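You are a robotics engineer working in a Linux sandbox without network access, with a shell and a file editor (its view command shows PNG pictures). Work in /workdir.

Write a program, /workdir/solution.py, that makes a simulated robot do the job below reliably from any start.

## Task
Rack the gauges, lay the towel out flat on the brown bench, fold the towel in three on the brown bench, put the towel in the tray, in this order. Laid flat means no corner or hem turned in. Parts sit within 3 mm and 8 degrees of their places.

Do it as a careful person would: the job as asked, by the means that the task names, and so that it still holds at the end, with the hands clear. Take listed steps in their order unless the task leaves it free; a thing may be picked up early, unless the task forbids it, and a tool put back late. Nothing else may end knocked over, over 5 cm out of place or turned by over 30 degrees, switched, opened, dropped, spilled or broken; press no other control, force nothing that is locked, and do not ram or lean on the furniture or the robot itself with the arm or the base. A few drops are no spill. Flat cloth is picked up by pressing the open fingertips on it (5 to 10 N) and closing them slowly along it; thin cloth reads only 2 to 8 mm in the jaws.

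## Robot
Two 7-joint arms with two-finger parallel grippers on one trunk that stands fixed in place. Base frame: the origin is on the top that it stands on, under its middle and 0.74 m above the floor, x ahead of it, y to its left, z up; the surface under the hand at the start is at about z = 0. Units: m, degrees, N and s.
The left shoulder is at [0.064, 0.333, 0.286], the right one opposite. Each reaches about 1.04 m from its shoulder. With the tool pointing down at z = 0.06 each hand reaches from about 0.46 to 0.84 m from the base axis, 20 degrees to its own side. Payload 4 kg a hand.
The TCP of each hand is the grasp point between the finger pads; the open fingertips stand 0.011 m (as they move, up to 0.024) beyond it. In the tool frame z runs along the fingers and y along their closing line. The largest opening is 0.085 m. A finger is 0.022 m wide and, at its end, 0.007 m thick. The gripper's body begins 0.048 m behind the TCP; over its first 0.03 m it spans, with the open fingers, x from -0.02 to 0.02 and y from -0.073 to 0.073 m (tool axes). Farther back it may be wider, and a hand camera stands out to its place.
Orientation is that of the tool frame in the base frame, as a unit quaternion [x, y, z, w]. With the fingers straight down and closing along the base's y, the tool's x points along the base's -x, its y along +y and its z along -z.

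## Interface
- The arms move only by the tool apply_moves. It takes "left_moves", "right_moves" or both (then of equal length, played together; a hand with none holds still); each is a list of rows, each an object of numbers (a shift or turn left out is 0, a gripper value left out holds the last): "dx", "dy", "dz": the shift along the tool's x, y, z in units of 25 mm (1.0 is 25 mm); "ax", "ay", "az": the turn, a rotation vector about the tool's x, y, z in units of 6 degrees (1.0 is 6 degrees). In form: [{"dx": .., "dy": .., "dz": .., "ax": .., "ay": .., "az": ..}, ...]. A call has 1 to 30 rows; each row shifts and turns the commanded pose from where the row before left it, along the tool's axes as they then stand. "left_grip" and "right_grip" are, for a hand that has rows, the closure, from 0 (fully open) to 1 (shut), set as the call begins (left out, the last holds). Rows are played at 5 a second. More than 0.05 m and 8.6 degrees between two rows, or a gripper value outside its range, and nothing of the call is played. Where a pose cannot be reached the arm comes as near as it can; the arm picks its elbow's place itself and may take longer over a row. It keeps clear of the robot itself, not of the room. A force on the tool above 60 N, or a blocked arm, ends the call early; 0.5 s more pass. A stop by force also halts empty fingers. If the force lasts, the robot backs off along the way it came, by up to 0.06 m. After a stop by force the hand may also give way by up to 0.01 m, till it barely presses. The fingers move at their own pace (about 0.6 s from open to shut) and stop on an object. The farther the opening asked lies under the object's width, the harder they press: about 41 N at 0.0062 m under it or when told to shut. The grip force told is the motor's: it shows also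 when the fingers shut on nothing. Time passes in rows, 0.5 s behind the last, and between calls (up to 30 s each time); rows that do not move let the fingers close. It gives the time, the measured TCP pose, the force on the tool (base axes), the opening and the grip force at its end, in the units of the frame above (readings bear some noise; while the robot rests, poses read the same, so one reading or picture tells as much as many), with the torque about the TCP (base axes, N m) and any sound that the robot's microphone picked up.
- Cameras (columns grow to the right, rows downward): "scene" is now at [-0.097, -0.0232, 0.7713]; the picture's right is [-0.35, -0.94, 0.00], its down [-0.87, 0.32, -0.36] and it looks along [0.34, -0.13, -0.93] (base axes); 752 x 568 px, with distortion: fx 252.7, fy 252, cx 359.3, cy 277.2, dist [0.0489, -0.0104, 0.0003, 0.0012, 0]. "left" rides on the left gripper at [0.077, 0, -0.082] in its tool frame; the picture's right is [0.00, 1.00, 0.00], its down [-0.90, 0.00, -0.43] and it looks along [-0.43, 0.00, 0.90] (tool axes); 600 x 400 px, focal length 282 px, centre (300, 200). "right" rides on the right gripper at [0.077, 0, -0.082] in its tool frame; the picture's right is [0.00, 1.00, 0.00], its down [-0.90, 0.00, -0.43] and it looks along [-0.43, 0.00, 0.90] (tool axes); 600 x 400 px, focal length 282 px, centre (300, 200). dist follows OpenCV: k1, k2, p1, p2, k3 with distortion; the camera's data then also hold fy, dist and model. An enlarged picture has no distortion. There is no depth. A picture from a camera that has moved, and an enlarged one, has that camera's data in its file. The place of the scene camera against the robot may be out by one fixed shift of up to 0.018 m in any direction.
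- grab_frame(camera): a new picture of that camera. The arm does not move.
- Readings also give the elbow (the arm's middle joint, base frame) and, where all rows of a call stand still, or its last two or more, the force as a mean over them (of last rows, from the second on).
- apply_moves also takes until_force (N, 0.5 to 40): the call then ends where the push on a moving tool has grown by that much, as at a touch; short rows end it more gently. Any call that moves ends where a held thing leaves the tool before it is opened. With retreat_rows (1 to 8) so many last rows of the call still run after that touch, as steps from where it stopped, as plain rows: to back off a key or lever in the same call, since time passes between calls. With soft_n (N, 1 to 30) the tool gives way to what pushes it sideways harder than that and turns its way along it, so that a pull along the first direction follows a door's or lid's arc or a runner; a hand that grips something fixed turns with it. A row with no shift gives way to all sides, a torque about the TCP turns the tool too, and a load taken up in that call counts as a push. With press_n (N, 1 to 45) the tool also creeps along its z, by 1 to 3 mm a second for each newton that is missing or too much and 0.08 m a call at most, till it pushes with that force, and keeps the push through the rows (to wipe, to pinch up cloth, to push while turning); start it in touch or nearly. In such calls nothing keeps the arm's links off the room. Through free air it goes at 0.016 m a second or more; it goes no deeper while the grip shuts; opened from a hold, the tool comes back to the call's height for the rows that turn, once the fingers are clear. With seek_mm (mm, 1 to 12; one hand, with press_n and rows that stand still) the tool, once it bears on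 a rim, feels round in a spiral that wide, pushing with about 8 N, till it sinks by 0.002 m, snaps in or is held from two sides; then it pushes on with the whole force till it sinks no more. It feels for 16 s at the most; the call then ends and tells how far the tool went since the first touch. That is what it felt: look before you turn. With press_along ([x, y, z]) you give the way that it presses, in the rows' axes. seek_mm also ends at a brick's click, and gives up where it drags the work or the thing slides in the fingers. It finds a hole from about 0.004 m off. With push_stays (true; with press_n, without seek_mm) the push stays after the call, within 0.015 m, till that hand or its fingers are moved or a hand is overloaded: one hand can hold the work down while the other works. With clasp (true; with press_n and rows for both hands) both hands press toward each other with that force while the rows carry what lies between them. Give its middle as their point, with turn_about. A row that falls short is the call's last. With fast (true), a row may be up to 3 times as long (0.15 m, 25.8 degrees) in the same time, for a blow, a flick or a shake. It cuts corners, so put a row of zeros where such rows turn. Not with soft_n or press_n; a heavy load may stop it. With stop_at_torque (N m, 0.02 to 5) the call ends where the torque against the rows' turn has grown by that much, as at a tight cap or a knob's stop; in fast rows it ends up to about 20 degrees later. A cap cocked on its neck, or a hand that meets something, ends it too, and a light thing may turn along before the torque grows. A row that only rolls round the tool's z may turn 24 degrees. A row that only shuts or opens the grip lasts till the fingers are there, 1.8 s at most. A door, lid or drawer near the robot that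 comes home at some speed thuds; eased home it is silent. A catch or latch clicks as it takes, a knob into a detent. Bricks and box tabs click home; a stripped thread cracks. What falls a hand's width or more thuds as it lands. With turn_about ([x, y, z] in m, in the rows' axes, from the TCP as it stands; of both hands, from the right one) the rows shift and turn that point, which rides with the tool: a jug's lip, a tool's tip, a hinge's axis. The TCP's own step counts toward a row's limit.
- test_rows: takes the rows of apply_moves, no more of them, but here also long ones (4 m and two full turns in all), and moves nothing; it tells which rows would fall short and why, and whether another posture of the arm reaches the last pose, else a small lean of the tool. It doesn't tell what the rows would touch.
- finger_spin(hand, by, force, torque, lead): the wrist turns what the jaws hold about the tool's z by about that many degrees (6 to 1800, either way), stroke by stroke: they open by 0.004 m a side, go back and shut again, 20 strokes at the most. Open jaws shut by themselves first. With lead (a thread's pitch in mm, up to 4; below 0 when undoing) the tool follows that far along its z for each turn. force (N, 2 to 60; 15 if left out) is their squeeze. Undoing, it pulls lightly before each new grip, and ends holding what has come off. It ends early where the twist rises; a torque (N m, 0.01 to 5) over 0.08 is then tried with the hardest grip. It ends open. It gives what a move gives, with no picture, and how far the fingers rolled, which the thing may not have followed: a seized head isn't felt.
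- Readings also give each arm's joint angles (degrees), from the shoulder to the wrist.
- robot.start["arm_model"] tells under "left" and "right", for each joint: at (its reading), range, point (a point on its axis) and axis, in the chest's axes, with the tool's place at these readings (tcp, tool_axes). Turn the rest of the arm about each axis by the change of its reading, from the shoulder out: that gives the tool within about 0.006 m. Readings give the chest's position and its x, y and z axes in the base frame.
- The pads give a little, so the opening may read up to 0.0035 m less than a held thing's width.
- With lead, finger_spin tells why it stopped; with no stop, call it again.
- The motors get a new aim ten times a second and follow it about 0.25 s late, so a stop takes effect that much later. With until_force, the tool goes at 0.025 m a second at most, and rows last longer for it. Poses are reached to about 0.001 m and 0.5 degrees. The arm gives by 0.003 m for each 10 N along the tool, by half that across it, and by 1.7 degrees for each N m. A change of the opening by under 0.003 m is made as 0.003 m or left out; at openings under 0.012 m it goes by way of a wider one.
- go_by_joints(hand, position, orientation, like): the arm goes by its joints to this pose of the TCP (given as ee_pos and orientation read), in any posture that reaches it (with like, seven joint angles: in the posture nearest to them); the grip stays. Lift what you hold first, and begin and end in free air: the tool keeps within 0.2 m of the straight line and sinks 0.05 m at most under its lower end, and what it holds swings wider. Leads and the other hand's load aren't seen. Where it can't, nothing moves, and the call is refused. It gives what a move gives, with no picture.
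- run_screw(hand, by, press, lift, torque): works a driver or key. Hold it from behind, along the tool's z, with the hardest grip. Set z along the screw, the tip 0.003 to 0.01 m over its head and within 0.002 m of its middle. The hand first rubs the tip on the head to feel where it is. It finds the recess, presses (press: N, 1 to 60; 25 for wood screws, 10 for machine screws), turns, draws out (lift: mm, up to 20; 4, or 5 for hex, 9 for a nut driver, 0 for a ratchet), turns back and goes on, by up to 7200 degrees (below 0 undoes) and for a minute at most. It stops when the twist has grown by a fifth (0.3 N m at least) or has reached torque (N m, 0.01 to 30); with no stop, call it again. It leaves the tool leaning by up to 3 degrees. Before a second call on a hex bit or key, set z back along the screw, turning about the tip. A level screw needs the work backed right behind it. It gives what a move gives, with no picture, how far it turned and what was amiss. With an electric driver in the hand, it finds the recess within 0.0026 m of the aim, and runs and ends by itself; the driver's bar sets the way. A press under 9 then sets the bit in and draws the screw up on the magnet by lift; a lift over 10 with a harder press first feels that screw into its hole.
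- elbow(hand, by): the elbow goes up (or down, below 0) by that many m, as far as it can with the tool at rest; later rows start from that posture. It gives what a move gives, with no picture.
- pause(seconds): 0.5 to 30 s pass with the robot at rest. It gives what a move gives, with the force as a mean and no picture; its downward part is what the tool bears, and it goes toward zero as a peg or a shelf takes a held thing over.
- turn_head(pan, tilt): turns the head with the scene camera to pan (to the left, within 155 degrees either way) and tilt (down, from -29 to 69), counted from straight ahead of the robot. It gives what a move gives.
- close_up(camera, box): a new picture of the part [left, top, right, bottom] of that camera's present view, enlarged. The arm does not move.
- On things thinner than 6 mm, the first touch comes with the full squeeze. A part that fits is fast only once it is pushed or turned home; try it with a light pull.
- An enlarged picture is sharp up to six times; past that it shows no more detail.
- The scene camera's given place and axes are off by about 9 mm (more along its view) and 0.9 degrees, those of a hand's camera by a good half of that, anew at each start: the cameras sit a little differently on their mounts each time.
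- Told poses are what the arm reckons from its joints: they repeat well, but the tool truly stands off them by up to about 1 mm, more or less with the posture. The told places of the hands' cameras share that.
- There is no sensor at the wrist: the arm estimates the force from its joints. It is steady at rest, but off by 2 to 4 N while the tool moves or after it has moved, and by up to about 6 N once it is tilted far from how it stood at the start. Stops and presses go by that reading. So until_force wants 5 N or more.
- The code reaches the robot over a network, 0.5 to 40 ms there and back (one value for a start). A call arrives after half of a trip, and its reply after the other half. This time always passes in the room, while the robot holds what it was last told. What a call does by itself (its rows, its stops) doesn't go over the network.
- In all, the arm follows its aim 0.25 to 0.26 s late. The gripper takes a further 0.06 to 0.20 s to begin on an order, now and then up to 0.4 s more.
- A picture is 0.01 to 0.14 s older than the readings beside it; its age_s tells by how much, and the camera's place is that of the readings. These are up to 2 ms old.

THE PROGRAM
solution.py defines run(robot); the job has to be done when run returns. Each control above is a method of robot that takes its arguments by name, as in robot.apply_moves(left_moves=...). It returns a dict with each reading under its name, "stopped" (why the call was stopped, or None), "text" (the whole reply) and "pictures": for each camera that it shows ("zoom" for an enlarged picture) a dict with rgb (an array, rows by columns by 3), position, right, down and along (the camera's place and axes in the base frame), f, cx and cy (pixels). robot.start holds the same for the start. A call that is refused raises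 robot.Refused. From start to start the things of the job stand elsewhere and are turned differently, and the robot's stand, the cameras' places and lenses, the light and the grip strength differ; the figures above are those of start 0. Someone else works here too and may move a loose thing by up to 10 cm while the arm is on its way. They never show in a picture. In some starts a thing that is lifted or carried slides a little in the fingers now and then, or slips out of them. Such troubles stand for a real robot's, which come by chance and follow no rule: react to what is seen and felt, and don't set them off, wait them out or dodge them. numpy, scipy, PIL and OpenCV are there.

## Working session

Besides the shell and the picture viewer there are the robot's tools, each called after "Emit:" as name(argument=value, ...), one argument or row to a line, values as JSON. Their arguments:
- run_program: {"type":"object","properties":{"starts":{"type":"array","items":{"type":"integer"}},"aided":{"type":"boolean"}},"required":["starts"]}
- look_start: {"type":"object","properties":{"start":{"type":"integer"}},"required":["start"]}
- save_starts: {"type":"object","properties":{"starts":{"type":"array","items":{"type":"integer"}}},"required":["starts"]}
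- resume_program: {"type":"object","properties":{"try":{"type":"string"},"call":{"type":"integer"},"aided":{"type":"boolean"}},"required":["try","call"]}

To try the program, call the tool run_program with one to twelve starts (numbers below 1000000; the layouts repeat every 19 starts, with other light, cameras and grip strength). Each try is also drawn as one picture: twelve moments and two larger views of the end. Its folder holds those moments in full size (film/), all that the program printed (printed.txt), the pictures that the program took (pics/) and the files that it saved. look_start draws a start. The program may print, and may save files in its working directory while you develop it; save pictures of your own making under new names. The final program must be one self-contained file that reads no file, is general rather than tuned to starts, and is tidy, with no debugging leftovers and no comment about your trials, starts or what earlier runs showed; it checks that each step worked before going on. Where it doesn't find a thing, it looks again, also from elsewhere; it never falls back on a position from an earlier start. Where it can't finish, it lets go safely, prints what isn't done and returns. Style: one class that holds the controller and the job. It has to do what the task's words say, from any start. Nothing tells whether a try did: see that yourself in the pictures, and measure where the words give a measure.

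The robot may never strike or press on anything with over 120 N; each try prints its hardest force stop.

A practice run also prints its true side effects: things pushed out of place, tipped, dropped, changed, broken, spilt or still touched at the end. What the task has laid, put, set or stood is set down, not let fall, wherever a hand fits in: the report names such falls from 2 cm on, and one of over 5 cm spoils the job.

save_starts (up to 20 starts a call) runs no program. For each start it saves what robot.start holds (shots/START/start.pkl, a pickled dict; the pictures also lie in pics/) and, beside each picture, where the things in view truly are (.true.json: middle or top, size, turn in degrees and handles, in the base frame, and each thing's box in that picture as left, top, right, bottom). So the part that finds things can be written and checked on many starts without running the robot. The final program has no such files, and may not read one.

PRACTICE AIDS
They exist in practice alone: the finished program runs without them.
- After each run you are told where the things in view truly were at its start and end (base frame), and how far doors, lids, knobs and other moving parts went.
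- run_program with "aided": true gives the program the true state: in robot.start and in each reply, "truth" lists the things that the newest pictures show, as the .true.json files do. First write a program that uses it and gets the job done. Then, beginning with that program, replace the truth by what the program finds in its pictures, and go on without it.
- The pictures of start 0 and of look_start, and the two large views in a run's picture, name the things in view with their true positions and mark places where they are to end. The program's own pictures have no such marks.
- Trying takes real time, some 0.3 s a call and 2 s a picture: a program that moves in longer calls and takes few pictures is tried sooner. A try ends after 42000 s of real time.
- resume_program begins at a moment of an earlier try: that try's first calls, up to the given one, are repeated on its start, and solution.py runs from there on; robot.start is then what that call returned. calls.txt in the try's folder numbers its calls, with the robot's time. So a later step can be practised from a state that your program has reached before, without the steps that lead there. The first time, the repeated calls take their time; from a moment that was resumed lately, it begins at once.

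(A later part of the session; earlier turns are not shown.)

```bash
cd /workdir && ls && wc -l src/* && cat src/00_head.py src/10_geometry.py src/20_motion.py
```

```text
__pycache__
build.sh
dev.py
job.py
lg.sh
lib.py
mont.py
pics
runs
shots
solution.py
src
src_010
start0
t_bias.py
t_bias2.py
t_col.py
t_corner.py
t_dry.py
t_find.py
t_fing.py
t_floor.py
t_floor2.py
t_gap.py
t_held.py
t_home.py
t_home2.py
t_hs.py
t_lay.py
t_lie.py
t_pad.py
t_pick.py
t_pin.py
t_plan.py
t_plan2.py
t_rack.py
t_seq.py
t_top.py
t_view.py
tw.sh
v
    86 src/00_head.py
   144 src/10_geometry.py
   135 src/20_motion.py
   184 src/30_camera.py
   282 src/40_find.py
   288 src/50_gauges.py
   139 src/60_towel_sight.py
   186 src/70_towel_plan.py
   338 src/80_towel.py
     3 src/99_tail.py
  1785 total
"""Rack the plug gauges, lay the towel flat, fold it in three and put it in the tray.

Lengths are in metres and angles in radians, in the base frame unless a name says otherwise.
A pose is a pair (position, rotation matrix) of a hand's TCP.
"""
from itertools import chain, combinations, permutations, product
from types import SimpleNamespace as Record

import cv2
import numpy as np
from scipy import ndimage
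from scipy.spatial.transform import Rotation

HANDS = ("left", "right")
OTHER = {"left": "right", "right": "left"}
DEG = np.pi / 180
UP = np.array([0.0, 0.0, 1.0])
HEADINGS = np.arange(0, 360, 7.5) * DEG

# The robot.
OPENING = 0.085
TIP = 0.024                 # the shut fingertips stand this far beyond the TCP
CAMERA_PLACE = np.array([0.077, 0.0, -0.0817])
CAMERA_AXES = np.array([[0.0, 1.0, 0.0], [-0.9028, 0.0, -0.4301], [-0.4301, 0.0, 0.9028]])
MOUNT_SPREAD = np.array([0.004, 0.004, 0.007, 0.006, 0.006, 0.006])
TRAVEL_HEIGHT, FLOOR = 0.14, -0.74
# The edges of an open finger pad that its camera sees: two ends (tool axes, y from the pad's face), and a weight.
PAD_EDGES = (((-0.0111, 0, -0.023), (-0.0115, 0, 0.004), 14), ((-0.0077, 0, 0.0102), (0.0053, 0, 0.0104), 10),
             ((0.0103, 0.001, 0.0084), (0.0103, 0.006, 0.0084), 8), ((0.0107, 0.002, -0.0271), (0.0107, 0.006, -0.0271), 6),
             ((0.0107, 0.0014, -0.0246), (0.0103, 0.0014, 0.0064), 12),
             ((0.0107, 0.0066, -0.0246), (0.0103, 0.0066, 0.0064), 12))

# The things.
GAUGES = {"red": 0.016, "green": 0.020, "blue": 0.024, "white": 0.028, "orange": 0.032, "black": 0.039}
GAUGE_HEIGHT, PLUG_HEIGHT, HANDLE_RADIUS = 0.06, 0.0195, 0.007
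RACK_SIZE, RACK_HEIGHT = np.array([0.294, 0.075]), 0.02
HOLES = {"red": -0.1183, "green": -0.0753, "blue": -0.0313, "white": 0.0137, "orange": 0.0607, "black": 0.1117}
HOLE_LINE, HOLE_RIM, HOLE_FLOOR = 0.0025, 0.0008, 0.006
TRAY_SIZE, TRAY_HEIGHT = np.array([0.35, 0.22]), 0.035
TOWEL_SIZE = np.array([0.44, 0.28])
SPANS = (TOWEL_SIZE[1], TOWEL_SIZE[0], np.hypot(*TOWEL_SIZE))
STRIPES = np.array([0.077, 0.097])      # how far from the two short hems the first white stripes begin

# Handling cloth.
PINCH, INSET = 0.044, 0.020     # the opening before a pinch, and how far inside the hems it is made
RUN_UP = 0.08                   # a hanging towel's end is dragged this far as it is laid
LEANS = np.array([(tilt, side) for tilt in (0, -15, 15, -30, 30, -45, 45) for side in (0, -17, 17, -34, 34)]) * DEG

# Ranges of hue (degrees), saturation and brightness (the bench's is 1) of the things' colours.
COLOURS = {"red": (-20, 12, 0.40, 2, 0.3, 9), "green": (85, 170, 0.20, 2, 0.3, 9), "blue": (195, 245, 0.25, 2, 0.2, 9),
           "white": (-99, 399, -1, 0.22, 1.1, 9), "orange": (14, 34, 0.55, 2, 0.7, 9), "black": (-99, 399, -1, 0.2, -1, 1.0),
           "steel": (-99, 399, -1, 0.18, 0.6, 9), "brown": (10, 31, 0.14, 0.62, 0.1, 1.7), "wood": (32, 48, 0.24, 0.57, 1.1, 9),
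           "yellow": (38, 62, 0.50, 2, 0.1, 9), "pale": (36, 70, 0.17, 2, 0.1, 9)}

# The grid of the top views of the bench: its first cell, its shape and its cell size.
MAP = Record(origin=np.array([-0.55, -1.05]), shape=(800, 1050), cell=0.002)


class Job:
    """The controller of the two arms and the job that it does with them."""

    def __init__(self, robot):
        self.robot = robot
        self.state = dict(robot.start)
        self.random = np.random.default_rng(0)
        self.shoulder, self.aim, self.mount, self.focal = {}, {}, {}, {}
        for hand in HANDS:
            model = robot.start["arm_model"][hand]
            points = np.array(model["point"]) + self.state["chest position"]
            self.shoulder[hand] = np.r_[points[0, :2], points[1, 2]]
            self.upper_arm = np.linalg.norm(points[3] - points[1])
            self.forearm = np.linalg.norm(points[5] - points[3])
            self.hand_length = np.linalg.norm(np.subtract(model["tcp"], model["point"][5]))
            self.aim[hand] = self.pose(hand)
        self.bench = self.room = self.rack = self.tray = None
        self.heap = np.zeros((0, 2))
        self.gauges = {}
        self.tries = dict.fromkeys(GAUGES, 0)
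        self.held = None
        self.misses = []
        self.homes, self.layings, self.tray_home = [], {}, None
        self.inset, self.rounds, self.order, self.by_end, self.bite = INSET, 6, 1, 0, 0.025
        self.last_holds = np.full((1, 2), np.inf)
        self.rest_swing = dict.fromkeys(HANDS, 0.0)
        self.free_air = [pose[0][:2] for hand in HANDS for pose in (self.aim[hand], self.rest_pose(hand))]

    # ------------------------------------------------------------------ geometry

    @staticmethod
    def unit(angle):
        return np.stack([np.cos(angle), np.sin(angle)], -1)

    @staticmethod
    def bearing(vector):
        return np.arctan2(vector[..., 1], vector[..., 0])

    @staticmethod
    def wrap(angle):
        return (angle + np.pi) % (2 * np.pi) - np.pi

    @staticmethod
    def at(xy, z):
        xy = np.asarray(xy, float)[..., :2]
        shape = np.broadcast_shapes(xy.shape[:-1], np.shape(z))
        return np.concatenate([np.broadcast_to(xy, shape + (2,)), np.broadcast_to(z, shape)[..., None]], -1)

    @staticmethod
    def turn(axis, angle):
        """Rotation matrices about the x (0), y (1) or z (2) axis."""
        i, j = (axis + 1) % 3, (axis + 2) % 3
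        matrix = np.zeros(np.shape(angle) + (3, 3))
        matrix[..., axis, axis] = 1
        matrix[..., i, i] = matrix[..., j, j] = np.cos(angle)
        matrix[..., j, i] = np.sin(angle)
        matrix[..., i, j] = -np.sin(angle)
        return matrix

    def attitude(self, heading, tilt=0.0):
        """Fingers down with the camera toward heading, then swung toward heading about the closing line."""
        return self.turn(2, heading) @ self.turn(1, -np.asarray(tilt)) @ np.diag([1.0, -1.0, -1.0])

    def corners(self, box):
        """The corners, anticlockwise, of a box given by its centre, angle and size."""
        signs = np.array([[1, -1], [1, 1], [-1, 1], [-1, -1]])
        return box.centre + (signs * box.size / 2) @ self.turn(2, box.angle)[:2, :2].T

    def outside(self, box, points):
        """How far points lie outside a box, seen from above; negative inside it."""
        local = np.abs((points[..., :2] - box.centre) @ self.turn(2, box.angle)[:2, :2]) - box.size / 2
        return np.linalg.norm(np.maximum(local, 0), axis=-1) + np.minimum(local.max(-1), 0)

    @staticmethod
    def box_around(points):
        centre, size, angle = cv2.minAreaRect(np.float32(points))
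        if size[0] < size[1]:
            size, angle = size[::-1], angle + 90
        return Record(centre=np.array(centre), size=np.array(size), angle=angle * DEG)

    # ------------------------------------------------------------------ model of the arms

    def posture(self, hand, position, rotation):
        """The elbow-up joint angles (swing, shoulder, elbow, forearm roll, wrist, tool roll) for poses."""
        wrist = position - self.hand_length * rotation[..., 2] - self.shoulder[hand]
        a, b = self.upper_arm, self.forearm
        elbow = np.arccos(np.clip(((wrist ** 2).sum(-1) - a * a - b * b) / (2 * a * b), -1, 1))
        lift = (np.arctan2(np.hypot(wrist[..., 0], wrist[..., 1]), wrist[..., 2])
                - np.arctan2(b * np.sin(elbow), a + b * np.cos(elbow)))
        swing = self.bearing(wrist)
        frame = self.turn(2, swing) @ self.turn(1, lift + elbow)
        rest = np.swapaxes(frame, -1, -2) @ rotation * [-1, -1, 1]
        roll = self.bearing(rest[..., 2])
        bend = np.arccos(np.clip(rest[..., 2, 2], -1, 1))
        spin = np.arctan2(rest[..., 2, 1], -rest[..., 2, 0])
        return np.stack([swing, lift, elbow, roll, bend, spin], -1)

    def placed(self, hand, joints):
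        """The pose and the elbow's place for such joint angles."""
        swing, lift, elbow, roll, bend, spin = np.moveaxis(joints, -1, 0)
        upper = self.turn(2, swing) @ self.turn(1, lift)
        fore = upper @ self.turn(1, elbow)
        rotation = fore @ self.turn(2, roll) @ self.turn(1, bend) @ self.turn(2, spin) * [-1, -1, 1]
        joint = self.shoulder[hand] + self.upper_arm * upper[..., 2]
        return joint + self.forearm * fore[..., 2] + self.hand_length * rotation[..., 2], rotation, joint

    def slack(self, hand, position, rotation):
        """The angle left to the nearest joint limit or singular posture; negative out of reach."""
        swing, lift, elbow, roll, bend, spin = np.moveaxis(self.posture(hand, position, rotation), -1, 0) / DEG
        return DEG * np.min([150 - np.abs(swing), lift, 115 - lift, elbow - 14, 142 - elbow, 100 - np.abs(roll),
                             bend - 10, 113 - bend, 168 - np.abs(spin)], 0)

    def balls(self, hand, position, rotation, opening=0.05):
        """Balls (x, y, z, radius) that cover the moving arm, and those that cover its hand."""
        elbow = self.placed(hand, self.posture(hand, position, rotation))[2][..., None, :]
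        wrist = (position - self.hand_length * rotation[..., 2])[..., None, :]
        share = np.linspace(0, 1, 7)[1:, None]
        arm = np.concatenate([self.shoulder[hand] + (elbow - self.shoulder[hand]) * share,
                              elbow + (wrist - elbow) * share], -2)
        half = opening / 2
        local = [[0, 0, z, 0.048] for z in (-0.25, -0.19, -0.135, -0.095)] + [[-0.04, 0, -0.09, 0.025]]
        for side in (-1, 1):
            local += [[0, side * (half + 0.002), 0.012, 0.011], [0, side * (half + 0.004), -0.006, 0.013],
                      [0, side * (half + 0.009), -0.028, 0.017], [0, side * (half / 2 + 0.03), -0.055, 0.022],
                      [0.082, side * 0.025, -0.095, 0.026]]
        local = np.array(local)
        centres = position[..., None, :] + local[:, :3] @ np.swapaxes(rotation, -1, -2)
        return (np.concatenate([arm, np.full(arm.shape[:-1] + (1,), 0.052)], -1),
                np.concatenate([centres, np.broadcast_to(local[:, 3:], centres.shape[:-1] + (1,))], -1))

    def fixed_balls(self):
        """Balls that cover the trunk, the head's mast and the columns under the shoulders."""
        balls = [[0, 0, 0.02, 0.068], [0, 0, 0.07, 0.06], [0.05, 0, 0.11, 0.035]]
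        balls += [[-0.09 * share, 0, 0.13 + 0.65 * share, 0.045] for share in np.linspace(0, 1, 12)]
        balls += [[*self.shoulder[hand][:2], z, 0.052] for hand in HANDS for z in (0.02, 0.07, 0.12, 0.17, 0.22)]
        return np.array(balls + [[*self.shoulder[hand], 0.065] for hand in HANDS])

    def feet(self):
        return self.fixed_balls()[self.fixed_balls()[:, 2] < 0.03]

    @staticmethod
    def gap(first, second):
        a, b = first[..., :3], second[..., :3]
        squares = (a * a).sum(-1)[..., :, None] + (b * b).sum(-1)[..., None, :] - 2 * a @ np.swapaxes(b, -1, -2)
        return (np.sqrt(np.abs(squares)) - first[..., :, None, 3] - second[..., None, :, 3]).min((-1, -2))

    def clearance(self, hand, position, rotation, opening=0.05, other=None):
        """The gap between an arm and the rest of the robot, with the other hand at other or where it is."""
        arm, tool = self.balls(hand, position, rotation, opening)
        rest = np.concatenate(self.balls(OTHER[hand], *(other or self.aim[OTHER[hand]])), -2)
        moving = np.concatenate([arm[..., 2:, :], tool], -2)
        return np.min([self.gap(moving, self.fixed_balls()), self.gap(moving, rest),
                       self.gap(tool, arm[..., :4, :])], 0)

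    def overhang(self, hand, position, rotation):
        """How far an arm stands out beyond the space that is known to be free of walls."""
        balls = np.concatenate(self.balls(hand, position, rotation), -2)
        return (self.outside(self.room, balls) + balls[..., 3]).max(-1)

    def strain(self, hand, position, rotation, opening, obstacles, other=None):
        """The cost of poses: it grows near joint limits, the robot, things and the bench's edge, and is over 50 in them."""
        tool = self.balls(hand, position, rotation, opening)[1]
        large = tool[..., tool.reshape(-1, *tool.shape[-2:])[0, :, 3] > 0.015, :]
        spots = tool[..., :3].reshape(-1, 3)
        apart = np.maximum(spots.min(0) - obstacles[:, :3], obstacles[:, :3] - spots.max(0)).max(1)
        obstacles = obstacles[apart <= max(0.08, apart.min())]
        margins = np.array([self.slack(hand, position, rotation) / (8 * DEG),
                            self.clearance(hand, position, rotation, opening, other) / 0.025,
                            self.gap(tool, obstacles) / 0.012, (large[..., 2] - large[..., 3]).min(-1) / 0.008])
        return ((np.maximum(0, 1 - margins) ** 2).sum(0) + 50 * (margins.min(0) < 0)
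                + 400 * np.maximum(0, self.overhang(hand, position, rotation)))

    # ------------------------------------------------------------------ moving

    def call(self, control, **arguments):
        reply = getattr(self.robot, control)(**arguments)
        self.state.update(reply)
        return reply

    def pose(self, hand):
        return np.array(self.state[hand + "_ee_pos"]), Rotation.from_quat(self.state[hand + "_orientation"]).as_matrix()

    def force(self, hand):
        return np.array(self.state[hand + "_contact_force"])

    def width(self, hand):
        return self.state[hand + "_width"]

    def rows(self, hand, path):
        rows, (position, rotation) = [], self.aim[hand]
        for next_position, next_rotation in path:
            shift = rotation.T @ (next_position - position) / 0.025
            turn = Rotation.from_matrix(rotation.T @ next_rotation).as_rotvec(degrees=True) / 6
            rows.append(dict(zip(("dx", "dy", "dz", "ax", "ay", "az"), map(float, (*shift, *turn)))))
            position, rotation = next_position, next_rotation
        return rows

    def resample(self, paths, step, angle):
        """Equally long paths from the present aims through the same poses, in rows of at most step and angle."""
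        paths = {hand: [self.aim[hand], *path] for hand, path in paths.items()}
        places = {hand: np.array([pose[0] for pose in path]) for hand, path in paths.items()}
        turns = {hand: Rotation.from_matrix([pose[1] for pose in path]) for hand, path in paths.items()}
        legs = {hand: (turns[hand][:-1].inv() * turns[hand][1:]).as_rotvec() for hand in paths}
        need = np.max([np.maximum(np.linalg.norm(np.diff(places[hand], axis=0), axis=1) / step,
                                  np.linalg.norm(legs[hand], axis=1) / angle) for hand in paths], 0)
        marks = np.r_[0, np.cumsum(need + 1e-6)]
        index = np.interp(np.linspace(0, marks[-1], int(np.ceil(marks[-1])) + 1)[1:], marks, np.arange(len(marks)))
        leg = np.minimum(index.astype(int), len(need) - 1)
        share = (index - leg)[:, None]
        return {hand: list(zip(places[hand][leg] * (1 - share) + places[hand][leg + 1] * share,
                               (turns[hand][leg] * Rotation.from_rotvec(legs[hand][leg] * share)).as_matrix()))
                for hand in paths}

    def follow(self, paths, step=0.047, opening=None, **options):
        """Move hands through lists of poses together. Tells whether they got to the end."""
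        pace = 2 if options.get("fast") else 1
        paths = self.resample(paths, step * pace, 8.3 * DEG * pace)
        for first in range(0, len(next(iter(paths.values()))), 30):
            part = {hand: path[first:first + 30] for hand, path in paths.items()}
            if not self.play(part, opening, **options):
                return False
        return True

    def play(self, paths, opening=None, **options):
        """One call of apply_moves, with one row for each pose; keeps track of the commanded poses."""
        for hand, path in paths.items():
            options[hand + "_moves"] = self.rows(hand, path)
            if opening is not None:
                options[hand + "_grip"] = float(np.clip(1 - opening / OPENING, 0, 1))
        reply = self.call("apply_moves", **options)
        done = not reply["stopped"] and "out of reach" not in reply["text"]
        for hand, path in paths.items():
            position, rotation = self.pose(hand)
            on_course = np.linalg.norm(position - path[-1][0]) < 0.012
            yielding = "press_n" in options or "soft_n" in options
            self.aim[hand] = path[-1] if done and on_course and not yielding else (position, rotation)
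        return done

    def hold(self, hands, rows=1, opening=None, **options):
        return self.play({hand: [self.aim[hand]] * rows for hand in hands}, opening, **options)

    def shift(self, hands, offset, **options):
        return self.follow({hand: [(self.aim[hand][0] + offset, self.aim[hand][1])] for hand in hands}, **options)

    def rest_pose(self, hand, swing=None):
        swing = self.rest_swing[hand] if swing is None else swing
        return self.at(self.shoulder[hand][:2] + 0.35 * self.unit(swing), 0.25), self.attitude(swing)

    def route(self, hand, start, end, other=None):
        """A way by the joints between two poses in free air: its stops, and how much nearer than wanted it gets to harm."""
        first, last = self.posture(hand, *start), self.posture(hand, *end)
        share = np.linspace(0, 1, 12)[:, None]
        for count, spread in ((1, 0.0), (80, 0.15), (240, 0.4)):
            vias = (first + last) / 2 + spread * self.random.standard_normal((count, 1, 6))
            positions, rotations, _ = self.placed(hand, np.concatenate([first + (vias - first) * share,
                                                                        vias + (last - vias) * share], 1))
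            margins = np.array([self.clearance(hand, positions, rotations, other=other) - 0.02,
                                0.01 - self.overhang(hand, positions, rotations),
                                positions[..., 2] - min(start[0][2], end[0][2], 0.2) + 0.01,
                                0.1 * self.slack(hand, positions, rotations)])
            wanted = np.minimum(0, margins[..., [0, -1]].min(-1)) - 0.003
            lack = np.maximum(0, wanted - margins.min(-1)).max(0)
            best = (lack + 0.002 * np.linalg.norm(vias[:, 0] - (first + last) / 2, axis=-1)).argmin()
            if lack[best] == 0:
                break
        return [(positions[best, 11], rotations[best, 11])] * (count > 1) + [end], lack[best]

    def travel(self, goals, opening=None):
        """Take hands through free air to their goals, one after the other. Tells whether they got there."""
        goals = dict(goals)
        while goals:
            routes = {hand: self.route(hand, self.aim[hand], goal) for hand, goal in goals.items()}
            hand = max(routes, key=lambda hand: min(0.03, self.clearance(hand, *goals[hand])) - routes[hand][1])
            if routes[hand][1] > 0.015 or not all(self.jump(hand, stop) for stop in routes[hand][0]):
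                return False
            if opening is not None and abs(self.width(hand) - opening) > 0.004:
                self.hold([hand], opening=opening)
            del goals[hand]
        return True

    def rise(self, hands, height=TRAVEL_HEIGHT, **options):
        """Lift hands straight up to at least this height."""
        paths = {hand: [(self.at(self.aim[hand][0], height), self.aim[hand][1])]
                 for hand in hands if self.aim[hand][0][2] < height - 0.005}
        return not paths or self.follow(paths, **options)

    def rest(self, hands, opening=None):
        """Take hands out of the way."""
        self.rise(hands)
        return self.travel({hand: self.rest_pose(hand) for hand in hands}, opening)

    def jump(self, hand, goal):
        """Go by the joints to a pose in free air, into the elbow-up posture."""
        if np.linalg.norm(self.aim[hand][0] - goal[0]) + np.abs(self.aim[hand][1] - goal[1]).max() < 1e-4:
            return True
        swing, lift, elbow, roll, bend, spin = self.posture(hand, *goal) / DEG
        side = 1 if hand == "left" else -1
        like = [float(angle) for angle in (-side * swing, lift, 0, elbow, side * roll, bend, side * spin)]
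        try:
            self.call("go_by_joints", hand=hand, position=goal[0].tolist(), like=like,
                      orientation=Rotation.from_matrix(goal[1]).as_quat().tolist())
        except self.robot.Refused:
            return False
        arrived = np.linalg.norm(self.pose(hand)[0] - goal[0]) < 0.005
        self.aim[hand] = goal if arrived else self.pose(hand)
        return arrived
```

```bash
cd /workdir && cat src/70_towel_plan.py
```

```text
    # ------------------------------------------------------------------ planning moves with the towel

    def plan_hand(self, hand, grip, other):
        """The cheapest attitudes of a hand along a grip's way: the cost, the turn chosen and the poses.

        A grip has the fingertips' points, a direction in the cloth at each of them, and the costs of the
        turns by which the closing line may differ from that direction."""
        turns = np.array(list(grip.turns))
        tilt, side = LEANS.T
        rotations = self.attitude(grip.angles[:, None, None] + turns[:, None] + np.pi / 2, tilt) @ self.turn(0, side)
        positions = grip.points[:, None, None] - TIP * rotations[..., 2]
        positions[..., 2] += 0.02 * np.abs(np.sin(side)) + 0.011 * np.abs(np.sin(tilt))
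        if grip.held:
            positions[0], rotations[0] = self.aim[hand]
        other = tuple(part[:, None, None] for part in other) if other[0].ndim > 1 else other
        cost = self.strain(hand, positions, rotations, 0.02, self.obstacles(), other) + 0.4 * (tilt ** 2 + side ** 2)
        if grip.points[0, 2] < 0.1:
            cost[0] += 50 * (side != 0) + 4 * tilt ** 4
        cost[0] += np.array(list(grip.turns.values()))[:, None]
        cost[0] *= not grip.held
        cost[-1] += 50 * (side != 0) + 4 * tilt ** 4
        joints, total, choices = self.posture(hand, positions, rotations), cost[0], []
        for key in range(1, len(cost)):
            change = np.abs(joints[key][:, :, None] - joints[key - 1][:, None]).max(-1)
            options = total[:, None] + 0.25 * change ** 2 + 50 * (change > 1.9)
            choices.append(options.argmin(-1))
            total = options.min(-1) + cost[key]
        turn, lean = np.unravel_index(total.argmin(), total.shape)
        leans = [lean]
        for choice in choices[::-1]:
            leans.insert(0, choice[turn, leans[0]])
        chosen = np.arange(len(cost)), turn, leans
        return Record(cost=total.min(), turn=turns[turn], poses=(positions[chosen], rotations[chosen]), grip=grip)

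    def plan_grips(self, grips, orders=None, limit=50):
        """The cost and the hands' plans for one grip or two, for the best way of sharing them out."""
        best = np.inf, None
        for hands in orders or permutations(HANDS, len(grips)):
            shares = dict(zip(hands, grips))
            if any(np.linalg.norm(grip.points - self.shoulder[hand], axis=1).max() > 0.93 for hand, grip in shares.items()):
                continue
            poses = {hand: self.rest_pose(hand) for hand in HANDS}
            for hand, grip in shares.items():
                outward = self.bearing(self.shoulder[hand] - grip.points)
                poses[hand] = grip.points + TIP * UP, self.attitude(outward + np.pi, 15 * DEG)
            plans = {}
            for hand in (hands + hands[:-1]):
                plans[hand] = self.plan_hand(hand, shares[hand], poses[OTHER[hand]])
                poses[hand] = plans[hand].poses
            cost = sum(plan.cost for plan in plans.values())
            if cost < min(best[0], limit):
                best = cost, plans
        return best

    def box_fits(self, centres, angles, size, taper=0.0):
        """How much room is left round rectangles of this size on the bench, which may narrow toward the back."""
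        strokes = self.rectangle(size, 0.0, count=10)
        strokes[..., 1] *= 1 - taper * (0.5 - strokes[..., 0] / size[0])
        outline = self.laid(strokes, np.c_[centres, angles]).reshape(len(centres), strokes.size // 3, 3)
        return np.minimum(self.free_space(outline).min(1), self.free_space(centres) - 0.3 * size.min())

    def places_for(self, size, taper=0.0):
        """Rectangles of this size that fit on the bench, the handiest first; their angles run over a full turn."""
        centres = self.cells(self.on_bench() & (np.indices(MAP.shape) % 6 == 0).all(0))
        centres = centres[(self.free_space(centres) > size.min() / 2) & (centres[:, 0] > 0.2) & (np.abs(centres[:, 1]) < 0.35)]
        angles = np.tile(self.bench.angle + HEADINGS[::2], len(centres))
        centres = np.repeat(centres, len(HEADINGS[::2]), 0)
        room = self.box_fits(centres, angles, size, taper)
        corners = self.laid(self.rectangle(size, 0.0, count=1), np.c_[centres, angles])[:, :2, :, :2]
        reach = np.array([np.linalg.norm(corners - self.shoulder[hand][:2], axis=-1) for hand in HANDS])
        cost = (40 * (np.maximum(0, np.abs(reach - 0.48) - 0.15) ** 2).sum((0, 2, 3))
                + 15 * np.maximum(0, 0.2 - corners[..., 0]).sum((1, 2)) + 60 * np.maximum(0, 0.03 - room))
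        return [Record(centre=centres[index], angle=angles[index], size=size, cost=cost[index], room=room[index])
                for index in np.argsort(cost) if room[index] > 0.006]

    def fold_grips(self, box, reach):
        """The grips that take the hem at the back end of a box forward, so that it comes to lie reach farther on."""
        along, across = self.unit(box.angle), self.unit(box.angle + np.pi / 2)
        way = reach - PINCH - 2 * self.inset
        arc = np.array([[0, 0], [0.15, 0.4], [0.6, 0.45], [1, 0.1]]) * way
        grips = []
        for side in (-1, 1):
            start = box.centre + (self.inset - box.size[0] / 2) * along + side * (box.size[1] / 2 - INSET) * across
            slant = side * 22 * DEG
            grips.append(Record(points=self.at(start + arc[:, :1] * along, arc[:, 1] + 0.002), angles=np.full(4, box.angle),
                                turns={0.0: 0, np.pi: 0, slant: 1.0, slant + np.pi: 1.0, -slant: 2.0, np.pi - slant: 2.0}, held=False))
        return grips

    def plan_folds(self, box):
        """The cost of folding the towel in three where it lies as this box."""
        ends = [Record(**{**vars(box), "angle": box.angle + turn}) for turn in (0, np.pi)]
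        first = self.plan_grips(self.fold_grips(ends[0], 2 * box.size[0] / 3))[0]
        return first + (self.plan_grips(self.fold_grips(ends[1], 2 * box.size[0] / 3))[0] if first < np.inf else 0)

    def find_homes(self, count=24):
        """Places where the towel can lie flat and be folded, the best first."""
        homes = [box for box in self.places_for(TOWEL_SIZE) if 0 <= self.wrap(box.angle - self.bench.angle + 0.1) < np.pi]
        homes = [Record(**{**vars(box), "cost": self.plan_folds(box) + 100 * max(0, 0.025 - box.room)})
                 for box in self.spaced(homes, count)]
        return sorted([box for box in homes if box.cost < 30], key=lambda box: box.cost)

    def laying_way(self, box, side):
        """The fingertips' points for laying the towel as a box, by its front corner on this side (0 for one hand)."""
        hang = box.size[0] - INSET - PINCH / 2
        back, height = np.array([[hang + RUN_UP, min(hang + 0.07, 0.47)], [hang + RUN_UP, hang + 0.02],
                                 [hang + RUN_UP - 0.09, hang - 0.03], [hang / 2, 0.45 * hang], [0.04, 0.02], [0, 0.005]]).T
        front = box.size[0] / 2 - INSET - PINCH / 2
        return self.at(box.centre + np.outer(front - back, self.unit(box.angle))
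                       + side * (box.size[1] / 2 - INSET - 0.006) * self.unit(box.angle + np.pi / 2), height)

    def laying_options(self, span):
        """The best boxes in which to lay the towel when it is held by corners this far apart, or by one (span 0).

        Each comes with its cost and with the hands that take its sides."""
        span = min([0.0, *SPANS], key=lambda known: abs(known - span))
        if span not in self.layings:
            size = np.array([TOWEL_SIZE.prod() / span, span] if span else [0.47, 0.24])
            turns = {TOWEL_SIZE[1]: (0, np.pi), TOWEL_SIZE[0]: (np.pi / 2, -np.pi / 2)}.get(span, ())
            boxes = [Record(centre=home.centre, angle=home.angle + turn, size=size, cost=home.cost)
                     for home in self.homes[:10] for turn in turns]
            boxes += [Record(**{**vars(box), "cost": 10 * bool(turns) + box.cost})
                      for box in self.spaced(self.places_for(size, 0.6 * (span > TOWEL_SIZE[0])), 12 if turns else 24)]
            options = []
            for box in boxes:
                if box.cost > min([np.inf] + [option.cost + 4 for option in options]):
                    continue
                grips = [Record(points=self.laying_way(box, side)[[0, 2, 3, 5]], angles=np.full(4, box.angle), held=False,
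                                turns={0.0: 0, np.pi: 0, np.pi / 2: 2, -np.pi / 2: 2}) for side in ((-1, 1) if span else (0,))]
                cost, plans = self.plan_grips(grips)
                start = np.linspace(grips[0].points[0], grips[-1].points[0], 9)
                crowded = np.mean([self.outside(thing, start) < 0.01 for thing in (self.rack, self.tray)])
                if plans:
                    options.append(Record(box=box, cost=cost + box.cost + 4 * crowded, hands=tuple(plans)))
            self.layings[span] = sorted(options, key=lambda option: option.cost)
        return self.layings[span]

    def spaced(self, boxes, count):
        """The first boxes that differ clearly from one another."""
        kept = []
        for box in boxes:
            if len(kept) < count and all(np.linalg.norm(box.centre - other.centre) > 0.03
                                         or abs(self.wrap(box.angle - other.angle)) > 0.1 for other in kept):
                kept.append(box)
        return kept

    def carrying_grips(self, holds, box):
        """The grips that take one or two holds on the towel up, round to where it is laid as a box, and down.

        A hold has a point and the cloth's direction there: toward the other hold, or else into the cloth."""
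        sides = (-1, 1) if len(holds) == 2 else (0,)
        ways = [self.laying_way(box, side) for side in sides]
        first, last = np.array([hold.point for hold in holds]), np.array([way[0] for way in ways])
        if len(holds) == 2:
            heading, span = self.bearing(first[1] - first[0]), np.linalg.norm(first[1] - first[0])
            swing, slack_span = self.wrap(box.angle + np.pi / 2 - heading), max(span, 0.215)
        else:
            heading, swing, span, slack_span = holds[0].angle, self.wrap(box.angle + np.pi - holds[0].angle), 0, 0
        share = np.array([0, 0, 0.2, 0.6, 1])
        middle = first.mean(0) + share[:, None] * (last.mean(0) - first.mean(0))
        middle[1:, 2] = np.maximum(first[:, 2].max(), last[0, 2] * np.array([0.3, 0.9, 1, 1]))
        grips = []
        for hold, side, way in zip(holds, sides, ways):
            points = middle + side / 2 * self.at(np.interp(share, [0, 0.2], [span, slack_span])[:, None]
                                                 * self.unit(heading + share * swing), 0.0)
            points[0] = hold.point
            twist = self.wrap(heading + np.pi * (side > 0) - hold.angle)
            angles = hold.angle + np.minimum(1, 2 * share) * twist + share * swing
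            grips.append(Record(points=np.r_[points, way], angles=np.r_[angles, np.full(len(way), angles[-1])],
                                turns=hold.turns, held=hold.held))
        return grips

    def plan_laying(self, holds, span, hands=None):
        """The hands' plans for laying the towel down from these holds, which certain hands may have already."""
        best, limit = None, 50
        for option in self.laying_options(span)[:8]:
            for order in permutations(range(len(holds))):
                if option.cost < limit - 1 and not (hands and len(hands) == 2 and option.hands != tuple(hands[i] for i in order)):
                    grips = self.carrying_grips([holds[index] for index in order], option.box)
                    cost, plans = self.plan_grips(grips, [hands if hands and len(hands) == 1 else option.hands])
                    if cost + option.box.cost < limit:
                        best, limit = Record(plans=plans, box=option.box, cost=cost + option.box.cost), cost + option.box.cost
            if limit < option.cost + 4:
                break
        self.note("laying", round(span, 3), best and (list(best.plans), best.box.centre, round(self.wrap(best.box.angle) / DEG)), round(limit, 1))
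        return best
```

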